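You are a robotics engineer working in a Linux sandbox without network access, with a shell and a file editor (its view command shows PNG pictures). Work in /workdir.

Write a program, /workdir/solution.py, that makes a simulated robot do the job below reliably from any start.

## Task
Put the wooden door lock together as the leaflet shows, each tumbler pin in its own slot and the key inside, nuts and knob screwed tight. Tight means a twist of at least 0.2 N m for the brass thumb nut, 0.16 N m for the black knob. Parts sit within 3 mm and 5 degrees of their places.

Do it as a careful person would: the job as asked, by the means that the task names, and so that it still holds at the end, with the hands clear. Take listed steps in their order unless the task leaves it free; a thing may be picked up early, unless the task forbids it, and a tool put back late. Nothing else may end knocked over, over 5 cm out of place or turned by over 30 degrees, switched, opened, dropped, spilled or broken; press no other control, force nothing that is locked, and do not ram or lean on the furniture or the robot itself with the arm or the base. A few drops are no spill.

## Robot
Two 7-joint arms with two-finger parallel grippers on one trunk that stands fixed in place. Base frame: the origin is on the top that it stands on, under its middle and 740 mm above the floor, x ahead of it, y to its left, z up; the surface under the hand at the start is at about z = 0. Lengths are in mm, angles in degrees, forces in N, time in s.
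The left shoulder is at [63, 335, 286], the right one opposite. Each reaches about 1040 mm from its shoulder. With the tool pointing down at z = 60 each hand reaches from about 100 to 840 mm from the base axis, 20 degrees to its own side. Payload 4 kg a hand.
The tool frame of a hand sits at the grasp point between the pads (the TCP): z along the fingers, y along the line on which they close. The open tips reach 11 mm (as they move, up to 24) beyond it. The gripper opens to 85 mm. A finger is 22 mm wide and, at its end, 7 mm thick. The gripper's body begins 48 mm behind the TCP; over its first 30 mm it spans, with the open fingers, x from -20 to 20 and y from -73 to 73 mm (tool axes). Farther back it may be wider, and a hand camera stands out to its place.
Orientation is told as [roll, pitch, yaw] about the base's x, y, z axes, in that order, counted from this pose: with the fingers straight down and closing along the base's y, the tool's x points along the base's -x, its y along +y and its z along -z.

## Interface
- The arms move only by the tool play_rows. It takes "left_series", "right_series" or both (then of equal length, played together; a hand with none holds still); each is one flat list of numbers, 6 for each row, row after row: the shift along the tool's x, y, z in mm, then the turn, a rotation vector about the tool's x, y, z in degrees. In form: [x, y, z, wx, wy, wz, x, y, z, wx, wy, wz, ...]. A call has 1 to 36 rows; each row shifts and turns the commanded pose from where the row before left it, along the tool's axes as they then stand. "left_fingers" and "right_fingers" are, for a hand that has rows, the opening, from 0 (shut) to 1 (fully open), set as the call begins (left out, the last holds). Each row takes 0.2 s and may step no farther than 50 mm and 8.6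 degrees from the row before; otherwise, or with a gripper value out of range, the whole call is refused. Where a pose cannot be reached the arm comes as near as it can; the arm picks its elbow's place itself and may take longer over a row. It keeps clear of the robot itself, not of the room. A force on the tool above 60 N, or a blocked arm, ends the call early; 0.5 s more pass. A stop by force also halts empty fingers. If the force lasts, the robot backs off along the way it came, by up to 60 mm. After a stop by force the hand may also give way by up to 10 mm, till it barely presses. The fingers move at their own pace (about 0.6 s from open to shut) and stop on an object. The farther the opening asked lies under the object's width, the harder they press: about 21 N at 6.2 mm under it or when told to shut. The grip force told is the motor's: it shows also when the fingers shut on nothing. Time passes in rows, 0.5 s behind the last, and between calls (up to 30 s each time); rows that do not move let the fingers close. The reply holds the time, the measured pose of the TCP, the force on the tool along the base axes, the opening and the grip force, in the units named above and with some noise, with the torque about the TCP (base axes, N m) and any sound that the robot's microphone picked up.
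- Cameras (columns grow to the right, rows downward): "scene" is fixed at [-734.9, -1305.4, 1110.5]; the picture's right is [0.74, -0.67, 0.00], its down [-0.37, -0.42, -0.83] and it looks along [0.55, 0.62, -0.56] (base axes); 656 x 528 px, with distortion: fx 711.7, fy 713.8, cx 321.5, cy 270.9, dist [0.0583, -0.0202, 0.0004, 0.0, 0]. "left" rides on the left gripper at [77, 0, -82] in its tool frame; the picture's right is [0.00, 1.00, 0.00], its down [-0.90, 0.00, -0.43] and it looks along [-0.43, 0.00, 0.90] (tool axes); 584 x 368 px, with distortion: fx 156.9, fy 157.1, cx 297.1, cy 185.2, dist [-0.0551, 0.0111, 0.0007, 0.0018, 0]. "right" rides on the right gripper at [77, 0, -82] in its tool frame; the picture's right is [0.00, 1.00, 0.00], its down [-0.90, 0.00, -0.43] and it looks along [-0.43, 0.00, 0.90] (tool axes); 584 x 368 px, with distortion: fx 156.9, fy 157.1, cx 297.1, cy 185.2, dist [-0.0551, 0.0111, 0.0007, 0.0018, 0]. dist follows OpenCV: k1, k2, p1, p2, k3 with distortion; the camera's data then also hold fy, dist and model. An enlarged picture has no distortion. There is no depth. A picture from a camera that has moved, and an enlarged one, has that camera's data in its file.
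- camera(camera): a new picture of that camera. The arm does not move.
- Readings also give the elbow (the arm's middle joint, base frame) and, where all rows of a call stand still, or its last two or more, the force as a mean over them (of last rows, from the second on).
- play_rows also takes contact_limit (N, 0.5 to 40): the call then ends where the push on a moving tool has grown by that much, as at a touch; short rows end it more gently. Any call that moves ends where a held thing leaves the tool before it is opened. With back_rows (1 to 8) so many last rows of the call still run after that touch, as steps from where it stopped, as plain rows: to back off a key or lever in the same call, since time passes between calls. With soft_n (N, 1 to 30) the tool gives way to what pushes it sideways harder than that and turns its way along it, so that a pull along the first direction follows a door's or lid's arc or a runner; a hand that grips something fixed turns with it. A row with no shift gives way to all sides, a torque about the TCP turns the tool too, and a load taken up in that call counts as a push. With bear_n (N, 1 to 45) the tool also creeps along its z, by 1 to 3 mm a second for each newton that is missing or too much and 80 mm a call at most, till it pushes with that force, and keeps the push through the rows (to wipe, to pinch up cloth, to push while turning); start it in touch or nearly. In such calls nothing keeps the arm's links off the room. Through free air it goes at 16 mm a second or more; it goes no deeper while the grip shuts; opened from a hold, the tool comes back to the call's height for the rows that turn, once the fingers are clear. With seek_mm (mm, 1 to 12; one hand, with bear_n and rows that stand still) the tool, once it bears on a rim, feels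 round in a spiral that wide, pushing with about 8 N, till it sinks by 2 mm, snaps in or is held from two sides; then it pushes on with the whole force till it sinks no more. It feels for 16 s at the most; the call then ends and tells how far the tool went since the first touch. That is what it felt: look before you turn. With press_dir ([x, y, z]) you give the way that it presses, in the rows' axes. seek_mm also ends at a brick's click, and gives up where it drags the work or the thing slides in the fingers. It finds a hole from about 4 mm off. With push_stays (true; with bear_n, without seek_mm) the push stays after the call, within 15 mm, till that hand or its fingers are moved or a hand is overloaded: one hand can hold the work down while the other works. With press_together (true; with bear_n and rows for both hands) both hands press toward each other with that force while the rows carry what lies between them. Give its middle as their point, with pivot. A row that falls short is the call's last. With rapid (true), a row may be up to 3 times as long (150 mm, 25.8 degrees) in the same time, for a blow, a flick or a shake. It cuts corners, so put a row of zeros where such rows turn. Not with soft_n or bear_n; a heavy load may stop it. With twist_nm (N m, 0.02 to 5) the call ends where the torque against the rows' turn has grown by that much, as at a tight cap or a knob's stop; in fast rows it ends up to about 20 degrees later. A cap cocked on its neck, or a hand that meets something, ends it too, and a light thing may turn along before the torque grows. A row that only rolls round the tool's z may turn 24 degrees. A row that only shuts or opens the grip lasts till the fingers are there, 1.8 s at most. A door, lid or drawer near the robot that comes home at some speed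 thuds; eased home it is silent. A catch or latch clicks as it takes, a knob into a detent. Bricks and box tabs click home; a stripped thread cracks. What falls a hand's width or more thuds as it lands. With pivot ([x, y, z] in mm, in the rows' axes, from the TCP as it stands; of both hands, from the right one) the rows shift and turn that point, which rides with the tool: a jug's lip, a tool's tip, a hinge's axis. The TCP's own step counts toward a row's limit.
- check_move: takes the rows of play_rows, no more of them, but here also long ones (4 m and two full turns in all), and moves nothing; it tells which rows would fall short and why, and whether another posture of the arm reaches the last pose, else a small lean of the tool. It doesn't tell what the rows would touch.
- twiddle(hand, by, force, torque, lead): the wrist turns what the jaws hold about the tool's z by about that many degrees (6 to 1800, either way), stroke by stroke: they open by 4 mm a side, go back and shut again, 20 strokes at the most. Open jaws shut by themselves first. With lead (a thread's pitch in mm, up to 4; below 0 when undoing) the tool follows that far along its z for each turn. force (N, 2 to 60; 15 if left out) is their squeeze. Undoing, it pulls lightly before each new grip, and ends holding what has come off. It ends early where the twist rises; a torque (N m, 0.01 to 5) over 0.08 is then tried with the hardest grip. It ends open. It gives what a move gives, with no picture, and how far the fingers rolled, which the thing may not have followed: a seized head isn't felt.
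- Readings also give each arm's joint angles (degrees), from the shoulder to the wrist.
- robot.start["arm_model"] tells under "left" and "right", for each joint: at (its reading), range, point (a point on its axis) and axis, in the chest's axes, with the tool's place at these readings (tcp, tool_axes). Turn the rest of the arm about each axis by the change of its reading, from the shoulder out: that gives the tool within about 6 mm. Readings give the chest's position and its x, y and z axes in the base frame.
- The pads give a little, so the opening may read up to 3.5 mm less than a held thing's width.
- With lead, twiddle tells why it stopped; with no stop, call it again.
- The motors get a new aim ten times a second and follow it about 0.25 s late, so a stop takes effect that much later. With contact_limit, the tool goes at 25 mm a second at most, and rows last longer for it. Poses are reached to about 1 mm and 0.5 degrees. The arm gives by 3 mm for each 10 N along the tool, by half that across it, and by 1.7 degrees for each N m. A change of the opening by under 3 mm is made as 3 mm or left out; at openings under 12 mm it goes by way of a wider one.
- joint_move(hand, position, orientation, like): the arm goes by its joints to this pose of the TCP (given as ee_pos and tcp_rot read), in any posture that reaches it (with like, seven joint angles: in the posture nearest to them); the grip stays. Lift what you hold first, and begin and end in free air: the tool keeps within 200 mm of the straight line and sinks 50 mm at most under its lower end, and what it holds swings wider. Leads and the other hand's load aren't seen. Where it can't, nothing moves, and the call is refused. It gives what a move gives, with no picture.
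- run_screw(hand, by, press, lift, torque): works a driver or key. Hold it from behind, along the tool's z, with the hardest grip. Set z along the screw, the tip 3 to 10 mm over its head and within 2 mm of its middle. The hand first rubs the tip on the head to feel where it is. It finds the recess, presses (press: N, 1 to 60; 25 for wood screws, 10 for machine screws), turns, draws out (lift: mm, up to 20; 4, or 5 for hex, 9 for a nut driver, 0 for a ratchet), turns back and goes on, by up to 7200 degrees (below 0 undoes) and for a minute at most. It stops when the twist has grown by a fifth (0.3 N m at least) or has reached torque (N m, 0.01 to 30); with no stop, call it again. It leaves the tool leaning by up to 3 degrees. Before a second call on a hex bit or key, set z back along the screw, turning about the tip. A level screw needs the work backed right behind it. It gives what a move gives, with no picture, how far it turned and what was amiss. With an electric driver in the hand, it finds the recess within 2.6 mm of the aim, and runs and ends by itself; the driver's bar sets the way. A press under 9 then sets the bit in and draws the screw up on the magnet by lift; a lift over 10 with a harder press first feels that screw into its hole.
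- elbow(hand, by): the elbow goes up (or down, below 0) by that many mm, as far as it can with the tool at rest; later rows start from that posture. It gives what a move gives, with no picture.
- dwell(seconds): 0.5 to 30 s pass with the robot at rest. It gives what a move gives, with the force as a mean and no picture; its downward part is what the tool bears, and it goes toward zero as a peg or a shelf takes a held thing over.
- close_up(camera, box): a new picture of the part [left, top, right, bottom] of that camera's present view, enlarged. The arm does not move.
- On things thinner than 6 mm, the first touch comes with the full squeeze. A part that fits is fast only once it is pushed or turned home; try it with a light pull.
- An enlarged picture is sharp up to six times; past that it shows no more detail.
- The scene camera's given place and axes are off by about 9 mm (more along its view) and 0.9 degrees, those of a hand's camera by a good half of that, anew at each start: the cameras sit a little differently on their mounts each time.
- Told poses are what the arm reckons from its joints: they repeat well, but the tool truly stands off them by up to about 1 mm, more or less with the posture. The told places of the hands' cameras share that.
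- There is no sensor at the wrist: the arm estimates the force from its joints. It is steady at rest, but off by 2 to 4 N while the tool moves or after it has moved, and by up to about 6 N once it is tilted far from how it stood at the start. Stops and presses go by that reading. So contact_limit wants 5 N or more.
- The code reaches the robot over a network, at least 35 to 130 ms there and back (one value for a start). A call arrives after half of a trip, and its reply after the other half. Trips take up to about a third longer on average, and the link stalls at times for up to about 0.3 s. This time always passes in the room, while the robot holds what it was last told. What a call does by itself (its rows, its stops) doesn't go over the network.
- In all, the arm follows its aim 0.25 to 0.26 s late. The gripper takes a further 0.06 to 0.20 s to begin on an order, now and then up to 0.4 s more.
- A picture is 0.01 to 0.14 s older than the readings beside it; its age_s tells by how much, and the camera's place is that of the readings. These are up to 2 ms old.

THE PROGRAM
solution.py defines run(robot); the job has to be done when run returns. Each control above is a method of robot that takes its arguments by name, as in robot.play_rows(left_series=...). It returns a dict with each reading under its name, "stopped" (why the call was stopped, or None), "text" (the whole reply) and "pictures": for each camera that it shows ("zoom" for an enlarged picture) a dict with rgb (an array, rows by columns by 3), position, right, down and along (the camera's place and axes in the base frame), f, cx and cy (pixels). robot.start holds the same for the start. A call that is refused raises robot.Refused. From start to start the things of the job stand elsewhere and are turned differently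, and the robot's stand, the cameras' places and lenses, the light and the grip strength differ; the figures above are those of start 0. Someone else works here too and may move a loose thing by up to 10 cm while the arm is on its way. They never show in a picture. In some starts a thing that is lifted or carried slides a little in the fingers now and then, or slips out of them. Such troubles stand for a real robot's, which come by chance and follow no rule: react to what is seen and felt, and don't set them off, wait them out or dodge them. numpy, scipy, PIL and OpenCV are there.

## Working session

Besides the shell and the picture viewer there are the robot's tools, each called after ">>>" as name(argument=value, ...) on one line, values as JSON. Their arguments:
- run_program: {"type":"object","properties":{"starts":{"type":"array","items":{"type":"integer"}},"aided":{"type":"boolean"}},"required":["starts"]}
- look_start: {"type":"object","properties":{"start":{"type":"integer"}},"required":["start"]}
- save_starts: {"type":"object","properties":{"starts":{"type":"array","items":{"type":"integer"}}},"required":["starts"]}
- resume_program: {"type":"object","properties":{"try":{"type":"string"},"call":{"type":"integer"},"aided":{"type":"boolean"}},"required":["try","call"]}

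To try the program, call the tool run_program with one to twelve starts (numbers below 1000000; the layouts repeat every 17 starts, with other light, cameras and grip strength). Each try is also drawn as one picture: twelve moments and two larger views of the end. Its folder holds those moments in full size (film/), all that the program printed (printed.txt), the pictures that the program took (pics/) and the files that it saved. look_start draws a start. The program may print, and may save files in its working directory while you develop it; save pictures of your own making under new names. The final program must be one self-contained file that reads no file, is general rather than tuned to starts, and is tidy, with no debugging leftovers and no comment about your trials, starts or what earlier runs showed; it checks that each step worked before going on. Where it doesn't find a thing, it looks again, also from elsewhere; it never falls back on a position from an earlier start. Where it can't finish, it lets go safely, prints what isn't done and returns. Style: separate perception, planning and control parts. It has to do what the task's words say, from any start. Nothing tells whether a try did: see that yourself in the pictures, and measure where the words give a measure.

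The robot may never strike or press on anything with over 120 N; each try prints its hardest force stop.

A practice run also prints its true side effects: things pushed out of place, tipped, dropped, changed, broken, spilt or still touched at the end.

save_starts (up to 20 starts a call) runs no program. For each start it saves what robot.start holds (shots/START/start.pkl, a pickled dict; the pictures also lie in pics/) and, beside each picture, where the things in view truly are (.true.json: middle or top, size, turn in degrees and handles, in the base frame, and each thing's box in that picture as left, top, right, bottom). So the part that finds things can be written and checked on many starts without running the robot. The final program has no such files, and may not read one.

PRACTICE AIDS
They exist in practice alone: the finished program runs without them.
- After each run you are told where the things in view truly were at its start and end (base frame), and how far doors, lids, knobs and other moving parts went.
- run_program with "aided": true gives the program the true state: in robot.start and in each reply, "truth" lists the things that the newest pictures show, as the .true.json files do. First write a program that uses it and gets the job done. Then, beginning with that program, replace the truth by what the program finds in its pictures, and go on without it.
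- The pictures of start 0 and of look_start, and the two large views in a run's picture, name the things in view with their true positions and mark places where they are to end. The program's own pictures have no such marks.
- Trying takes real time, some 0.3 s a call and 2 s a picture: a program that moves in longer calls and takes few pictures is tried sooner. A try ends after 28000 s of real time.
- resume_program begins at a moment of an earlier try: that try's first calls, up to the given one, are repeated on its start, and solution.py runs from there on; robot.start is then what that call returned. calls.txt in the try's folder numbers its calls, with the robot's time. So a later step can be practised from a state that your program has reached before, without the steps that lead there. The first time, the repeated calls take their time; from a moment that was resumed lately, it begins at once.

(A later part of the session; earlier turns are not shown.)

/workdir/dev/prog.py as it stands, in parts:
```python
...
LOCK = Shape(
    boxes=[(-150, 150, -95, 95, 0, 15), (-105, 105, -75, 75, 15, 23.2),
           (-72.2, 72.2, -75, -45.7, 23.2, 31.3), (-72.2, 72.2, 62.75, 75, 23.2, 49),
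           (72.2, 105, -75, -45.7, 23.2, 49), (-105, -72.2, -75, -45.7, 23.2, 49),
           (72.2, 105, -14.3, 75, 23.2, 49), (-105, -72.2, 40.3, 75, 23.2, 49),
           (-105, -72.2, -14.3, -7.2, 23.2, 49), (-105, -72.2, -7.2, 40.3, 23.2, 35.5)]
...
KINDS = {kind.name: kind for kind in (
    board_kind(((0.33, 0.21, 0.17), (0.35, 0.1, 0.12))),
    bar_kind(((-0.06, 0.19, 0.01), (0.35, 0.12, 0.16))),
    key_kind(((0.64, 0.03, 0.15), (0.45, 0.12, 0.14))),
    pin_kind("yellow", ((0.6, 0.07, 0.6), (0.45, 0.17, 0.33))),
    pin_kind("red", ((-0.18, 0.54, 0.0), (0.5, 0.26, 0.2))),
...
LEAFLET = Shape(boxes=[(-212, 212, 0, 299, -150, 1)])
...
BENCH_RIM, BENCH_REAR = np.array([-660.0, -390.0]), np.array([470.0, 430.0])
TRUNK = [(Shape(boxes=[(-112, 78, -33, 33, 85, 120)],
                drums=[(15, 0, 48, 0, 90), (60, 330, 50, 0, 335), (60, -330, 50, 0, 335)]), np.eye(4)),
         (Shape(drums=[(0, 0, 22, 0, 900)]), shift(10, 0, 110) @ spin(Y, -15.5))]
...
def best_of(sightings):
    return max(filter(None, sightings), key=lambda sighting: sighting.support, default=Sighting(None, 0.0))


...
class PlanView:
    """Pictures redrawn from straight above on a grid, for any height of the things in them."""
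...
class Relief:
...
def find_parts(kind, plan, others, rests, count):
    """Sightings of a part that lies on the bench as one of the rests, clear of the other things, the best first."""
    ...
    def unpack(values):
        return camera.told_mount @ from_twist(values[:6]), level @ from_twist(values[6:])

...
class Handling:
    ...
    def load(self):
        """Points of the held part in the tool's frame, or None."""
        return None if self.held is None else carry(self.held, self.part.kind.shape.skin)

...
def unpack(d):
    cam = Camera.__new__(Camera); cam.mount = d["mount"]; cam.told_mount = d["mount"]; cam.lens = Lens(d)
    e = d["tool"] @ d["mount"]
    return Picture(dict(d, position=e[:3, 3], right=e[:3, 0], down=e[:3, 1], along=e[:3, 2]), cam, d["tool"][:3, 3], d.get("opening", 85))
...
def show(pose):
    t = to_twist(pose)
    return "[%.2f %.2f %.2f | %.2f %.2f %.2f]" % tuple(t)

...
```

View /workdir/runs/037_start100/film.png

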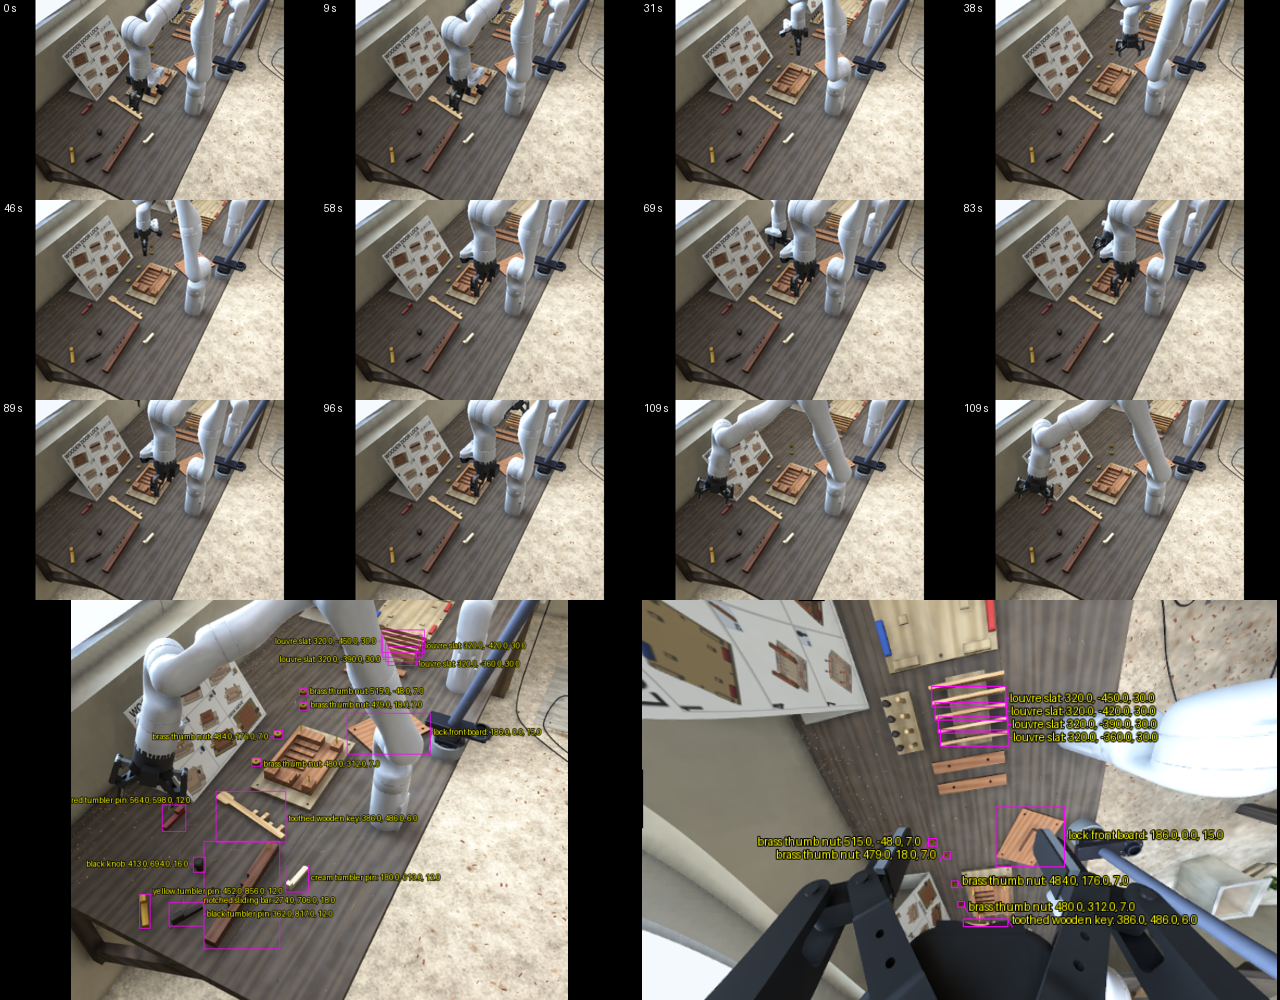

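```bash
cd /workdir; cat > dev/t_100.py <<'EOF'
from common import *
import resource
d=pickle.load(open('/workdir/runs/037_start100/k/001_stock.pkl','rb')); P=[unpack(p) for p in d['pictures']]
lock=d['lock']; wall=[(LEAFLET,d['leaflet'])]
t0=time.time()
plan=PlanView(P,lock,BENCH_RIM-16,BENCH_REAR,2.0,[(LOCK,lock)]+wall+TRUNK)
print(plan.size, len(P))
others=[(LOCK,lock)]
for kind in KINDS.values():
    for _ in range(4 if kind.name=='nut' else 1):
        t1=time.time()
        fs=find_parts(kind,plan,others,kind.rests[:1],10); s=best_of(fs)
        print(kind.name, s.support, s.support and show(s.pose), round(time.time()-t1,1), resource.getrusage(resource.RUSAGE_SELF).ru_maxrss//1024,'MB', flush=True)
        if s.support: others.append((kind.shape,s.pose))
EOF
cd dev; OMP_NUM_THREADS=1 timeout 500 python t_100.py
```

```text
(573, 418) 8
front board 0.7102577416308121 [186.77 -0.29 0.43 | 0.17 0.08 61.77] 5.7 202 MB
bar 0.8736641494072073 [273.20 704.87 -0.28 | -0.19 0.14 -88.33] 11.4 249 MB
key 0.8204041540751145 [385.62 484.80 0.28 | 0.12 0.06 167.22] 15.0 355 MB
yellow pin 0.7267653849495683 [451.80 854.42 -0.01 | 0.02 0.06 -137.48] 2.3 355 MB
red pin 0.8628321900000222 [564.18 595.78 -0.05 | -0.01 0.00 175.63] 0.1 355 MB
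cream pin 0.8468540719931636 [179.93 613.18 0.08 | 0.04 -0.02 -8.70] 2.0 355 MB
black pin 0.8245300284769478 [362.31 814.96 -0.07 | -0.01 0.08 -27.24] 12.0 454 MB
nut 0.896447319440568 [485.15 174.85 -0.01 | 0.00 -0.00 -90.03] 3.2 454 MB
nut 0.8616807260066097 [480.98 310.93 0.06 | 0.01 0.02 -90.04] 1.2 454 MB
nut 0.837141873253691 [479.34 18.11 0.09 | 0.02 -0.00 -90.03] 1.6 454 MB
nut 0.808871111337446 [515.16 -47.68 0.07 | -0.01 0.00 -90.04] 1.6 454 MB
knob 0.8217682909334674 [412.11 692.57 -0.11 | -0.01 0.00 -90.04] 5.5 454 MB
```

```bash
cd /workdir; sed -n 330,670p src/e_job.py
```

```text
            seen = other if other.support > max(FAIR, seen.support + 0.05) else seen
        if seen.support < least:
            raise Setback(f"the {part.kind.name} isn't where it was")
        self.shop.note_place(part, seen.pose)

    def check_held(self, arm, part, held, covers=()):
        """Look at the part in the hand. Gives its pose in the tool's frame."""
        shape = part.kind.shape
        near = shape.skin[norm(carry(held, shape.skin), axis=1) < 110]
        picture = arm.picture(carry(arm.tool @ held, grid(*zip(near.min(0) - 8, near.max(0) + 8))))
        seen = sight_held(part.kind, picture.tool @ held, [picture], covers)
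        note("held", part.kind.name, show(shift(0, 0, -18) @ inv(picture.tool) @ seen.pose @ inv(held) @ shift(0, 0, 18)), seen.support, arm.opening)  #DBG
        keep("held", [picture], kind=part.kind.name, guess=picture.tool @ held, pose=seen.pose)  #DBG
        if seen.support < LIKELY:
            raise Setback(f"the {part.kind.name} can't be made out in the hand")
        return inv(picture.tool) @ seen.pose

    def check_lock(self, arm, point, covers=()):
        """Where the lock stands as this arm reckons in its present posture, above all around a point."""
        shop = self.shop
        covers = [(part.kind.shape, part.pose) for part in shop.parts if part.seat] + list(covers)
        view = View(arm.camera, arm.tool, arm.opening)
        edges = carry(shop.lock, LOCK.edges_from(carry(inv(shop.lock), place_of(view.eye)))[0])
        edges = edges[view.shows(edges, covers)]
        picture = arm.picture(np.r_[[point], edges[np.argsort(norm(edges - point, axis=1))[:250]]])
        frame = shift(*point) @ spin(Z, heading(shop.lock))
        seen = fit(LOCK, shop.lock, [picture], FIXED, (2.5, 1.5, 0.8, 0.5), covers, frame)
        note("lockfit", show(inv(shop.lock) @ seen.pose), seen.support)  #DBG
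        keep("lockfit", [picture], guess=shop.lock, pose=seen.pose, covers=[(s.boxes, s.drums, p) for s, p in covers])  #DBG
        return seen.pose if seen.support > LIKELY else shop.lock

    def check_seated(self, arm, part, seat, lock):
        """Look at a part in a seat. Gives how far it is off, or None if it isn't seen there."""
        goal = lock @ seat.pose
        picture = arm.picture(surroundings(part.kind.shape, goal))
        seen = sight_seated(seat, goal, picture, self.shop.bodies(part))
        note("CHECK", part.kind.name, show(inv(goal) @ seen.pose), seen.support)  #DBG
        keep("check", [picture], kind=part.kind.name, guess=goal, pose=seen.pose)  #DBG
        return seat_error(part.kind, seen.pose, goal) if seen.support > LIKELY else None

    def review(self):
        """Look over the parts that are in and in sight. Those that are found elsewhere count as loose again."""
        shop, middle = self.shop, carry(self.shop.lock, (0, 0, 45))
        self.take_stand(middle, 240)
        arm = self.arm
        view, lock, doubtful = View(arm.camera, arm.tool, arm.opening), self.check_lock(arm, middle), []
        for part in [part for part in shop.parts if part.seat]:
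            if view.shows(carry(part.pose, part.kind.shape.core + 2 * Z), shop.bodies(part)).mean() > 0.15:
                error = self.check_seated(arm, part, part.seat, lock)
                doubtful += [part] * (error is None or not in_seat(error))
        for part in doubtful:
            seat, part.seat = part.seat, None
            self.hunt(part, place_of(part.pose), reach=60, distance=230)
            if part.pose is None or in_place(seat, part.pose, shop.lock):
                shop.put_in(part, seat)


class Handling:
    """One transfer of a part, from the hand's coming to its leaving."""

    def __init__(self, shop, scout, transfer):
        self.shop, self.scout, self.transfer = shop, scout, transfer
        self.arm, self.part, self.seat = shop.arms[transfer.side], transfer.part, transfer.seat
        self.held = None
        self.opening = transfer.pick.opening

    def carry_out(self):
        if not self.take():
            return
        if self.transfer.put is None:
            self.leave_squared()
        elif not self.arm.holds(self.transfer.width):
            raise Setback(f"the fingers didn't close on the {self.part.kind.name}")
        elif self.seat is None:
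            self.carry_over()
            self.set_down(self.transfer.put)
        elif on_stud(self.seat, self.part.pose, self.shop.lock):
            self.finish(self.shop.lock, again=True)
        else:
            self.carry_over()
            self.finish(self.insert())

    def take(self):
        """Close the fingers on the part. Tells whether it still lay as planned."""
        arm, part, pick = self.arm, self.part, self.transfer.pick
        on_part = inv(part.pose) @ pick.pose @ pick.hold
        planned = part.pose @ on_part
        self.shop.send(arm, pick.posture, above(planned, pick.rise))
        arm.set_fingers(pick.opening)
        self.scout.check_resting(arm, part)
        tool = part.pose @ self.unturned(on_part, planned)
        if not alike(tool, planned, 6, 6):
            return False
        arm.move(above(tool, min(LAST_STRETCH, pick.rise)))
        if arm.feel(tool):
            raise Setback(f"the fingers met something on their way to the {part.kind.name}")
        seen = self.scout.glance(arm, part, part.pose)
        if seen.support < LIKELY or not alike(UPRIGHT, seat_error(part.kind, seen.pose, part.pose), 4, 5):
            raise Setback(f"the {part.kind.name} has been moved")
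        arm.set_fingers(0)
        note("gripped", arm.opening, arm.reading("gripper_force"))  #DBG
        return True

    def leave_squared(self):
        """Let go of a part that the fingers have only turned into line, and see how it lies."""
        self.part.pose = self.transfer.pick.pose
        self.let_go(self.transfer.pick)
        self.scout.check_resting(self.arm, self.part)

    def unturned(self, on_part, planned):
        """The tool's pose on the part, for the turn of the part that is nearest to the plan."""
        turns = range(0, 360, 2) if self.part.kind.turns == ROUND else self.part.kind.turns
        return max((spin(Z, turn) @ on_part for turn in turns), key=lambda pose: np.trace(
            (inv(planned) @ self.part.pose @ pose)[:3, :3]))

    def load(self):
        """Points of the held part in the tool's frame, or None."""
        return None if self.held is None else carry(self.held, self.part.kind.shape.skin)

    def rise(self, height):
        arm = self.arm
        arm.move(self.shop.room(arm, self.part).way_up(arm.aim, height, arm.opening, self.load()), 20)

    def carry_over(self):
        arm, pick = self.arm, self.transfer.pick
        self.held, self.part.pose = inv(pick.hold), None
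        self.rise(pick.rise)
        self.held = self.scout.check_held(arm, self.part, self.held)
        inject(self)  #DBG
        self.bring(self.transfer.put)

    def bring(self, access):
        """Carry the part over the place where it is to go."""
        hover = lifted(access.pose @ inv(self.held), access.rise)
        self.shop.travel(self.arm, access.posture, hover, self.load())

    def let_go(self, access):
        arm, self.held, self.opening = self.arm, None, access.opening
        arm.move(lifted(arm.aim, max(0.0, arm.tool[2, 3] - arm.aim[2, 3])))
        arm.set_fingers(access.opening)
        hold = arm.aim
        arm.move(above(hold, 14), 5)
        if lean(hold @ spin(X, 90)) < 85:
            arm.move(above(hold, LAST_STRETCH), 5)
        arm.move(above(hold, access.rise), 20)

    def set_down(self, access):
        arm = self.arm
        self.held = self.scout.check_held(arm, self.part, self.held)
        tool = access.pose @ inv(self.held)
        if arm.feel(lifted(tool, 5)) and arm.tool[2, 3] > tool[2, 3] + 7:
            raise Setback(f"something is in the way of the {self.part.kind.name}")
        arm.feel(lifted(tool, -2), 1.5)
        self.let_go(access)
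        self.shop.note_place(self.part, fallen(self.part.kind, access.pose))
        self.scout.check_resting(arm, self.part)

    def insert(self):
        """Lower the held part into its seat, or onto its stud. Gives the lock's pose as this arm reckons."""
        arm, part, seat, scout = self.arm, self.part, self.seat, self.scout
        local = inv(self.shop.lock) @ self.transfer.put.pose
        depth = seat.rim - local[2, 3]

        def error():
            return inv(lock @ local) @ arm.tool @ self.held

        def is_in():
            return error()[2, 3] < (depth - 2.5 if seat.thread else 1.5) and lean(error()) < 3

        for nudge in ((0, 0), (0, 0), (0.6, 0.6), (-0.6, -0.6), (0.6, -0.6), (-0.6, 0.6)):
            for height in (depth + 4, depth + 3):
                self.held = scout.check_held(arm, part, self.held)
                point = place_of(arm.tool) * (1, 1, 0) + seat.rim * Z
                lock = scout.check_lock(arm, point, [(part.kind.shape, arm.tool @ self.held)])
                tool = lock @ shift(*nudge) @ local @ inv(self.held)
                note("off", show(error()))  #DBG
                arm.move(lifted(tool, height), 15)
            touched = arm.feel(lifted(tool, 4), 2.5) or arm.feel(lifted(tool, -2), 1.5)
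            note("down", touched, show(error()), arm.reading("wrist_force"))  #DBG
            if seat.thread and touched and not is_in():
                arm.seek()
            self.held = scout.check_held(arm, part, self.held, self.shop.bodies())
            note("seated", show(error()))  #DBG
            if is_in():
                return lock
            arm.move(lifted(arm.aim, depth + 12 - error()[2, 3]), 10)
        raise Setback(f"the {part.kind.name} doesn't go in")

    def screw(self, point):
        """Screw the part down to its seat at this point."""
        self.held, self.opening = None, self.transfer.put.opening
        twist = Screwing(self.arm, self.transfer, point, self.part.pose[2, 3] - point[2]).carry_out()
        verdict = "tight" if twist >= self.seat.thread.twist else "only as tight as the fingers get it"
        print(f"The {self.part.kind.name} is {verdict}: {twist:.2f} N m.")

    def finish(self, lock, again=False):
        """Screw the part tight if it has a thread, let go of it and see that it sits.

        A screwed part that seems to stand a little high is left to be turned again, but only once."""
        part, seat = self.part, self.seat
        if seat.thread:
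            part.pose = part.pose if self.held is None else self.arm.tool @ self.held
            lock = shift(*(place_of(part.pose) - place_of(lock @ seat.pose))[:2]) @ lock
            self.screw(place_of(lock @ seat.pose))
        self.let_go(self.transfer.put)
        part.pose = lock @ seat.pose
        error = self.scout.check_seated(self.arm, part, seat, lock)
        if error is None or not (seat.thread or in_seat(error)):
            raise Setback(f"the {part.kind.name} doesn't sit")
        if seat.thread and error[2, 3] > (2.6 if again else 1.2):
            part.pose = lifted(part.pose, error[2, 3])
        else:
            self.shop.put_in(part, seat)

    def back_out(self):
        """After a setback: put down what is still held, get the hand clear, and look for the part."""
        arm, part = self.arm, self.part
        if self.held is not None:
            arm.set_fingers(0)
            if arm.holds(self.transfer.width):
                self.put_back()
        place = place_of(arm.tool if part.pose is None else part.pose)
        arm.set_fingers(max(self.opening, arm.opening))
        if arm.aim[2, 3] < 110:
            arm.move(above(arm.aim, 15), 5)
        self.rise(max(5.0, 125 - arm.aim[2, 3]))
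        self.scout.recover(part, place)

    def put_back(self):
        """Set the part down where it came from or, failing that, right where the hand is."""
        arm = self.arm
        with contextlib.suppress(Setback):
            self.rise(np.clip(CLEAR_OF_STUDS - carry(arm.aim, self.load())[:, 2].min(), 1, 60))
            self.bring(self.transfer.pick)
        if arm.holds(self.transfer.width):
            arm.feel(lifted(arm.aim, -carry(arm.aim, self.load())[:, 2].min() - 2))
        self.held = None


class Job:
    """The leaflet's steps, one after another."""

    TRIES, DEAD_END = 20, 5
    REVIEWED_STEPS = (3, 4)

    def __init__(self, robot):
        self.shop = Workshop(robot)
        self.scout = Scout(self.shop)
        self.review_due = False

    def empty_seats(self):
        return [seat for seat in SEATS if not any(part.seat is seat for part in self.shop.parts)]

    def choose(self, parts, ways):
        """The best transfer of any of the parts, by the first of the planner's ways that yields one. Or None."""
        shop, planners = self.shop, []
        joints = {side: arm.joints for side, arm in shop.arms.items()}
        for part in parts:
            rooms = {side: shop.room(arm, part) for side, arm in shop.arms.items()}
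            seat = next(seat for seat in self.empty_seats() if seat.kind is part.kind)
            planners.append(Planner(rooms, joints, part, seat, shop.lock, shop.free_places))
        return next(filter(None, (cheapest(map(way, planners)) for way in ways)), None)

    def plan(self, seat):
        """The next transfer towards filling a seat, or None if the work has to be looked at anew."""
        shop, parts = self.shop, self.scout.find(seat)
        for part in parts:
            if in_place(seat, part.pose, shop.lock):
                return shop.put_in(part, seat)
        if in_the_way := shop.in_the_way(seat):
            parts, ways = in_the_way[:1], [Planner.relay, Planner.righting]
            parts[0].seat = None
        elif self.review_due:
            self.review_due = False
            return self.scout.review()
        elif threaded := [part for part in parts if on_stud(seat, part.pose, shop.lock)]:
            parts, ways = threaded, [Planner.resumed]
        else:
            ways = [Planner.direct, Planner.relay, Planner.skewed, Planner.righting]
        transfer = self.choose(parts, ways) or self.choose(shop.neighbours(parts[0]), [Planner.righting])
        if transfer is None:
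            shop.misses.clear()
            self.scout.recover(parts[0], place_of(parts[0].pose))
            raise Setback(f"no hand gets at the {parts[0].kind.name}")
        return transfer

    def advance(self, seat):
        transfer = self.plan(seat)
        if transfer:
            note("PLAN", transfer.part.kind.name, transfer.side, "relay" * (transfer.seat is None), "tilt", lean(transfer.pick.pose @ transfer.pick.hold), transfer.put and (round(lean(transfer.put.pose @ transfer.put.hold)), round(lean(transfer.put.pose)), transfer.put.opening, transfer.put.sweep), transfer.cost, transfer.pick.opening)  #DBG
            handling = Handling(self.shop, self.scout, transfer)
            try:
                handling.carry_out()
            except Setback as setback:
                note("SETBACK", setback, show(handling.arm.tool), handling.arm.opening)  #DBG
                print(f"Trying again: {setback}.")
                save_state(self.shop, handling)  #DBG
                self.shop.misses.append(transfer.pick.pose @ transfer.pick.hold)
                self.review_due |= transfer.part.pose is None and not seat.thread and seat is not SEATS[0]
                handling.back_out()

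    def prepare(self):
        self.scout.get_bearings()
        for arm in self.shop.arms.values():
            self.scout.calibrate(arm)
        self.scout.survey(first=True)

    def assemble(self):
        tries = Counter()
        while seats := self.empty_seats():
            seat = seats[0]
            tries[id(seat)] += 1
            if tries[id(seat)] > self.TRIES:
                raise Setback(f"the {seat.kind.name} won't go in its place")
            save_state(self.shop)  #DBG
            try:
                self.advance(seat)
                step_done = all(other.step > seat.step for other in self.empty_seats())
                self.review_due |= step_done and seat.step in self.REVIEWED_STEPS
            except Setback as setback:
                tries[id(seat)] += self.DEAD_END
                note("SETBACK outer", setback)  #DBG
                print(f"Trying again: {setback}.")

    def withdraw(self):
        """Get both hands clear of the work."""
        for arm in self.shop.parks:
            with contextlib.suppress(Setback):
                self.shop.park(arm)


def run(robot):
    job = Job(robot)
    try:
        job.prepare()
        job.assemble()
        print("The lock is together.")
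    except Setback as setback:
        note("FAILED", setback)  #DBG
        print(f"Given up: {setback}. Not in place: {', '.join(seat.kind.name for seat in job.empty_seats())}.")
    job.withdraw()
```

```bash
cd /workdir; sed -n 1,215p src/a_models.py
```

```text
"""Assemble the wooden door lock: bar, four pins, key, front board, four nuts, knob.

The file has five parts: geometry and models, perception, planning, control, and the job.
Lengths are in mm and angles in degrees. Poses are 4 x 4 matrices in the base frame.
The lock's own frame lies on the bench amid its four studs, with x towards the knob and
y towards the heads of the pins.
"""
import contextlib
import functools
import itertools
from collections import Counter, namedtuple
from dataclasses import dataclass

import cv2
import numpy as np
from scipy.linalg import eigh
from scipy.ndimage import gaussian_filter
from scipy.optimize import least_squares
from scipy.spatial import Delaunay
from scipy.spatial.transform import Rotation

# ======================================================================================
# Geometry and models
# ======================================================================================

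X, Y, Z = np.eye(3)
inv = np.linalg.inv
norm = np.linalg.norm
RANDOM = np.random.default_rng()


def shift(x=0.0, y=0.0, z=0.0):
    pose = np.eye(4)
    pose[:3, 3] = x, y, z
    return pose


def spin(axis, angle):
    pose = np.eye(4)
    pose[:3, :3] = cv2.Rodrigues(np.radians(angle) * np.asarray(axis, float))[0]
    return pose


def from_twist(twist):
    """The pose with this shift and this rotation vector."""
    return shift(*twist[:3]) @ spin(twist[3:], 1.0)


def to_twist(pose):
    return np.r_[pose[:3, 3], Rotation.from_matrix(pose[:3, :3]).as_rotvec(degrees=True)]


def place_of(pose):
    return pose[:3, 3]


def heading(pose):
    return np.degrees(np.arctan2(pose[1, 0], pose[0, 0]))


def levelled(pose):
    """The pose laid flat on the bench."""
    return shift(*pose[:2, 3]) @ spin(Z, heading(pose))


def lifted(pose, height):
    return shift(0, 0, height) @ pose


def lean(pose):
    """The angle between a pose's z axis and the vertical line."""
    return np.degrees(np.arccos(min(1.0, abs(pose[2, 2]))))


def alike(a, b, mm, degrees):
    """Whether two poses are within so much of each other."""
    twist = to_twist(inv(a) @ b)
    return norm(twist[:3]) <= mm and norm(twist[3:]) <= degrees


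def carry(pose, points):
    return np.asarray(points) @ pose[:3, :3].T + pose[:3, 3]


def wrap(angle):
    return (angle + 180.0) % 360.0 - 180.0


def grid(*axes):
    return np.stack(np.meshgrid(*axes, indexing="ij"), -1).reshape(-1, len(axes))


def spaced(low, high, step):
    return np.linspace(low, high, max(2, int(np.ceil((high - low) / step)) + 1))


def all_round(count):
    """Directions that are spread evenly over the sphere."""
    steps = np.arange(count) + 0.5
    height, angle = 1 - 2 * steps / count, steps * np.pi * (3 - np.sqrt(5))
    return np.c_[np.sqrt(1 - height ** 2) * np.cos(angle), np.sqrt(1 - height ** 2) * np.sin(angle), height]


class Shape:
    """A rigid body of boxes (x0, x1, y0, y1, z0, z1), upright drums (x, y, radius, z0, z1)
    and the rims of holes (x, y, radius, z)."""

    def __init__(self, boxes=(), drums=(), holes=(), step=3.0):
        self.boxes = np.array(boxes, float).reshape(-1, 3, 2)
        self.drums = np.array(drums, float).reshape(-1, 5)
        self.holes = np.array(holes, float).reshape(-1, 4)
        self.step = step
        around = [[(x - r, x + r), (y - r, y + r), (z0, z1)] for x, y, r, z0, z1 in self.drums]
        self.blocks = np.concatenate([self.boxes, np.reshape(around, (-1, 3, 2))])
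        self.low, self.high = self.blocks[:, :, 0].min(0), self.blocks[:, :, 1].max(0)
        self.middle = (self.low + self.high) / 2
        self.radius = norm(self.high - self.middle)
        self.corners = grid(*zip(self.low, self.high))

    def distance(self, points):
        """How far each point is outside the body; below zero within it."""
        best = np.full(len(points), np.inf)
        if len(self.boxes):
            out = np.maximum(self.boxes[:, :, 0] - points[:, None], points[:, None] - self.boxes[:, :, 1])
            best = (norm(np.maximum(out, 0), axis=2) + np.minimum(out.max(2), 0)).min(1)
        for x, y, r, z0, z1 in self.drums:
            side = np.hypot(points[:, 0] - x, points[:, 1] - y) - r
            end = np.maximum(z0 - points[:, 2], points[:, 2] - z1)
            out = np.hypot(np.maximum(side, 0), np.maximum(end, 0)) + np.minimum(np.maximum(side, end), 0)
            best = np.minimum(best, out)
        return best

    def hides(self, eye, points):
        """Which of the points the body hides from the eye."""
        def cuts(low, high):
            a, b = (low + 0.3 - eye) / ray, (high - 0.3 - eye) / ray
            enter, leave = np.minimum(a, b).max(1), np.maximum(a, b).min(1)
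            return (enter < leave) & (enter < 1) & (leave > 0)

        ray = points - eye
        ray[np.abs(ray) < 1e-9] = 1e-9
        near = cuts(self.low - 0.3, self.high + 0.3)
        ray, hidden = ray[near], np.zeros(near.sum(), bool)
        for box in self.boxes:
            hidden |= cuts(*box.T)
        for x, y, r, z0, z1 in self.drums:
            off = eye[:2] - (x, y)
            square, mixed = (ray[:, :2] ** 2).sum(1), ray[:, :2] @ off
            root = np.sqrt(np.maximum(mixed ** 2 - square * (off @ off - (r - 0.25) ** 2), 0))
            a, b = (z0 + 0.1 - eye[2]) / ray[:, 2], (z1 - 0.1 - eye[2]) / ray[:, 2]
            enter = np.maximum((-mixed - root) / square, np.minimum(a, b))
            leave = np.minimum((-mixed + root) / square, np.maximum(a, b))
            hidden |= (enter < leave) & (enter < 1) & (leave > 0)
        near[near] = hidden
        return near

    def creases(self):
        """Points on the body's sharp edges and the edges' directions there."""
        points, directions = [], []
        for box, axis in itertools.product(self.boxes, range(3)):
            a, b = np.delete(np.eye(3), axis, 0)
            values = list(box)
            values[axis] = spaced(box[axis, 0] + 1.5, box[axis, 1] - 1.5, self.step)
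            line = grid(*values)
            filled = sum(self.distance(line + 0.5 * (i * a + j * b)) < 0 for i in (1, -1) for j in (1, -1))
            points.append(line[filled % 2 == 1])
            directions.append(np.tile(np.eye(3)[axis], (len(points[-1]), 1)))
        rims = [(x, y, r, z) for x, y, r, *ends in self.drums for z in ends
                if not any(wider > r and z in faces for _, _, wider, *faces in self.drums)] + list(self.holes)
        for x, y, r, z in rims:
            angle = np.linspace(0, 2 * np.pi, max(12, int(2 * np.pi * r / self.step)), endpoint=False)
            cos, sin = np.cos(angle), np.sin(angle)
            points.append(np.c_[x + r * cos, y + r * sin, z + 0 * cos])
            directions.append(np.c_[-sin, cos, 0 * cos])
        return np.concatenate(points), np.concatenate(directions)

    def edges_from(self, eye):
        """The creases and the drums' outlines that an eye at this place sees."""
        points, directions = self.creases
        for x, y, r, z0, z1 in self.drums[self.drums[:, 4] - self.drums[:, 3] > 6]:
            off = eye[:2] - (x, y)
            half = np.arccos(min(1.0, r / max(norm(off), 1e-6)))
            for angle in np.arctan2(off[1], off[0]) + np.array([half, -half]):
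                line = grid([x + r * np.cos(angle)], [y + r * np.sin(angle)], spaced(z0 + 1.5, z1 - 1.5, self.step))
                points, directions = np.r_[points, line], np.r_[directions, np.tile(Z, (len(line), 1))]
        seen = ~self.hides(eye, points)
        return points[seen], directions[seen]

    def skin(self):
        """Points spread over the body's surface."""
        points = [grid(*(spaced(a, b, np.clip(np.ptp(block, axis=1).min(), 5, 16)) for a, b in block))
                  for block in self.boxes]
        points += [grid([0], [0], [z0, (z0 + z1) / 2, z1]) + (x + r * np.cos(angle), y + r * np.sin(angle), 0)
                   for x, y, r, z0, z1 in self.drums for angle in np.arange(12) * np.pi / 6]
        points = np.concatenate(points)
        return points[self.distance(points) > -0.1]

    def core(self):
        """Points well within the body."""
        points = grid(*(spaced(a + 2.5, b - 2.5, max(3, (b - a) / 12)) for a, b in zip(self.low, self.high)))
        return points[self.distance(points) < -2]

    def facets(self):
        """Points scattered over the surface, counted from the middle, and the normals there; one to a column."""
        points = RANDOM.uniform(self.low - 1, self.high + 1, (40000, 3))
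        points = points[np.abs(self.distance(points) - 0.5) < 0.5][:300]
        gaps = self.distance(points)
        normals = np.array([self.distance(points + 0.01 * axis) - gaps for axis in (X, Y, Z)]) / 0.01
        return np.float32((points - self.middle).T - normals * gaps), np.float32(normals)
```

```bash
cd /workdir; sed -n 286,398p src/b_perception.py
```

```text
    """Where a kind of part may be around a place, from pictures taken at several stands.

    Space is cut into cells. A cell's evidence is high where the stands agree on a surface that no known
    thing accounts for, and where they all see the part's colour in front of another one.
    Poses come in bulk here, as arrays of rotations and of the places of the part's middle."""

    LEVEL = 30.0
    QUARTER_TURNS = np.float32(Rotation.create_group("O").as_matrix())

    def __init__(self, kind, stands, place, half, known):
        plans = [PlanView(pictures, shift(*place[:2]), (-half, -half), (half, half), 2.0) for pictures in stands]
        self.shape, self.ups = kind.shape, np.transpose([rest[2, :3] for rest in kind.rests])
        self.eyes = [place_of(pictures[0].eye) for pictures in stands]
        self.layers = [plan.layer(self.LEVEL) for plan in plans]
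        self.low, self.cell = np.r_[place[:2] - half, -6.0], np.array([2.0, 2.0, 3.0])
        self.size = np.array([*plans[0].size, 40])
        axes = [low + cell * np.arange(size) for low, cell, size in zip(self.low, self.cell, self.size)]
        tints = [self.tints(kind, plan, eye, known) for plan, eye in zip(plans, self.eyes)]
        votes = np.stack([sum(self.seen_at(height, *pair) for pair in zip(self.eyes, tints)) for height in axes[2]], 2)
        tinted, stark = (votes[..., i] / (votes[..., 2] + 0.25) for i in (0, 1))
        match, gap = np.stack([self.agreement(height) for height in axes[2]], 2), self.gaps(axes, known)
        foremost = np.clip(1 - (match.max(2, keepdims=True) - match) / 0.25, 0, 1)
        weight = np.clip(gap / 6 - 0.2, 0.1, 1) * foremost * (0.3 + 0.7 * tinted ** 2)
        evidence = match * np.where(match > 0, weight, 0.3) + 0.7 * stark ** 3 * (gap > 0)
        self.evidence = gaussian_filter(np.pad(evidence[1:-1, 1:-1, 1:-1], 1), 1.0)
        self.filled = np.float32((gap < -2.5) | (axes[2] == axes[2][-1]))
        self.edges = {blur: [(1 + blur) * np.pad(gaussian_filter(edges, blur)[1:-1, 1:-1], 1)
                             for edges, _, _ in self.layers] for blur in (0.5, 1.5)}

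    def tints(self, kind, plan, eye, known):
        """Maps for one stand: of the kind's tint, of that tint where it differs from what is behind, and of sight."""
        _, colours, shown = plan.layer(self.LEVEL)
        ground = eye + (plan.places + self.LEVEL * Z - eye) * eye[2] / (eye[2] - self.LEVEL)
        things = [(piece, pose) for shape, pose in known for piece in ((PLATE, CASE) if shape is LOCK else (shape,))]
        things.sort(key=lambda thing: carry(thing[1], thing[0].corners)[:, 2].min())
        behind, oddness = np.zeros(len(ground), int), np.zeros(shown.shape)
        for number, (shape, pose) in enumerate(things, 1):
            behind[shape.hides(carry(inv(pose), eye), carry(inv(pose), ground))] = number
        for number in np.unique(behind[shown.ravel()]):
            area = shown & (behind.reshape(shown.shape) == number)
            low, high = np.percentile(colours[area], (15, 85), axis=0)
            oddness[area] = tint_misfit(colours[area], ((low + high) / 2, (high - low) / 2 + (0.08, 0.02, 0.02)))
        tinted = np.clip(1.8 - tint_misfit(colours, kind.tint), 0, 1) * shown
        return np.stack([tinted, tinted * np.clip(oddness - 0.8, 0, 1), shown], 2)

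    def seen_at(self, height, eye, image):
        """A stand's map redrawn as though all that it shows were at this height."""
        scale = (eye[2] - self.LEVEL) / (eye[2] - height)
        warp = np.c_[scale * np.eye(2), (1 - scale) * ((eye - self.low) / self.cell)[1::-1]]
        flags = cv2.INTER_LINEAR | cv2.WARP_INVERSE_MAP
        return cv2.warpAffine(np.float32(image), warp, image.shape[1::-1], flags=flags)

    def gaps(self, axes, known):
        """How far each cell is from the bench and from the known things close to it."""
        gap = np.tile(np.float32(axes[2]), (*self.size[:2], 1))
        for shape, pose in known:
            block = tuple(slice(*np.searchsorted(axis, (ends.min() - 8, ends.max() + 8)))
                          for axis, ends in zip(axes, carry(pose, shape.corners).T))
            cells = grid(*(axis[span] for axis, span in zip(axes, block)))
            gap[block] = np.minimum(gap[block], shape.distance(carry(inv(pose), cells)).reshape(gap[block].shape))
        return gap

    def agreement(self, height):
        """How alike the stands' pictures are in their detail, when all they show is taken to be at this height."""
        def nearby(image):
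            return cv2.GaussianBlur(image.sum(2), (0, 0), 1.3)

        details = []
        for eye, (_, colours, shown) in zip(self.eyes, self.layers):
            colours, shown = self.seen_at(height, eye, colours), self.seen_at(height, eye, shown)
            details.append((colours - cv2.GaussianBlur(colours, (0, 0), 1.5), cv2.erode(shown, np.ones((7, 7)))))
        pairs = [(2 * nearby(a * b) / (nearby(a * a + b * b) + 3e-4) - 0.3, shown_a * shown_b)
                 for (a, shown_a), (b, shown_b) in itertools.combinations(details, 2)]
        return sum(match * shown for match, shown in pairs) / (1 + sum(shown for _, shown in pairs))

    def bulk(self, turns, places):
        """How much evidence lies on the part's upper faces, less its share that is sunk into known things."""
        points, normals = self.shape.facets
        cells = (turns @ points + np.float32(places - self.low)[..., None]) / np.float32(self.cell[:, None]) + 0.5
        cells = np.ravel_multi_index(tuple(np.int32(cells).swapaxes(0, 1)), self.size, "clip")
        upward = np.maximum(turns[:, 2] @ normals, 0)
        return (upward * self.evidence.take(cells) - 0.3 * self.filled.take(cells)).mean(1)

    def outline(self, turns, places, blur):
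        """How well the part's edges lie on those that each stand shows."""
        (sides, dashes), scores = self.shape.aspects, []
        for eye, edges in zip(self.eyes, self.edges[blur]):
            rays = np.float32(places - eye)
            rays = turns @ dashes[(np.einsum("ni,nij->nj", -rays, turns) @ sides).argmax(1)] + rays[..., None]
            flat = rays[:, :2] / rays[:, 2:] * np.float32((self.LEVEL - eye[2]) / self.cell[0])
            starts, ends = np.split(flat, 2, axis=2)
            cells = np.int32(starts + np.float32((eye - self.low) / self.cell + 0.5)[:2, None])
            found = edges.take(np.ravel_multi_index(tuple(cells.swapaxes(0, 1)), edges.shape, "clip"))
            x, y = (ends - starts).swapaxes(0, 1)
            scores.append(((found.real * (y * y - x * x) - 2 * found.imag * x * y) / (x * x + y * y + 1e-6)).mean(1))
        return np.mean(scores, 0)

    def scores(self, turns, places, blur=None):
        """The poses' worth: by their bulk alone, or with their outlines against edges that are so much blurred.

        A pose that is more than a quarter turn from every way to rest is worth nothing."""
        lots = [(turns[i:i + 1500], places[i:i + 1500]) for i in range(0, len(turns), 1500)]
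        worth = np.concatenate([self.bulk(*lot) for lot in lots])
        if blur is not None:
            worth = np.maximum(worth, 1e-4) ** 0.35 * np.concatenate([self.outline(*lot, blur) for lot in lots])
        return worth * ((turns[:, 2] @ self.ups).max(1) > -0.1)

    def scattered(self, count):
        """Chance poses that each lay an upper face of the part on some evidence."""
        points, normals = self.shape.facets
        turns = np.float32(Rotation.random(3 * count).as_matrix())
        turns = turns[np.ptp(turns[:, 2] @ self.shape.corners.T, axis=1) < 115][:count]
        odds = np.maximum(gaussian_filter(self.evidence, (3, 3, 0)), 1e-9).ravel().astype(float) ** 3
```

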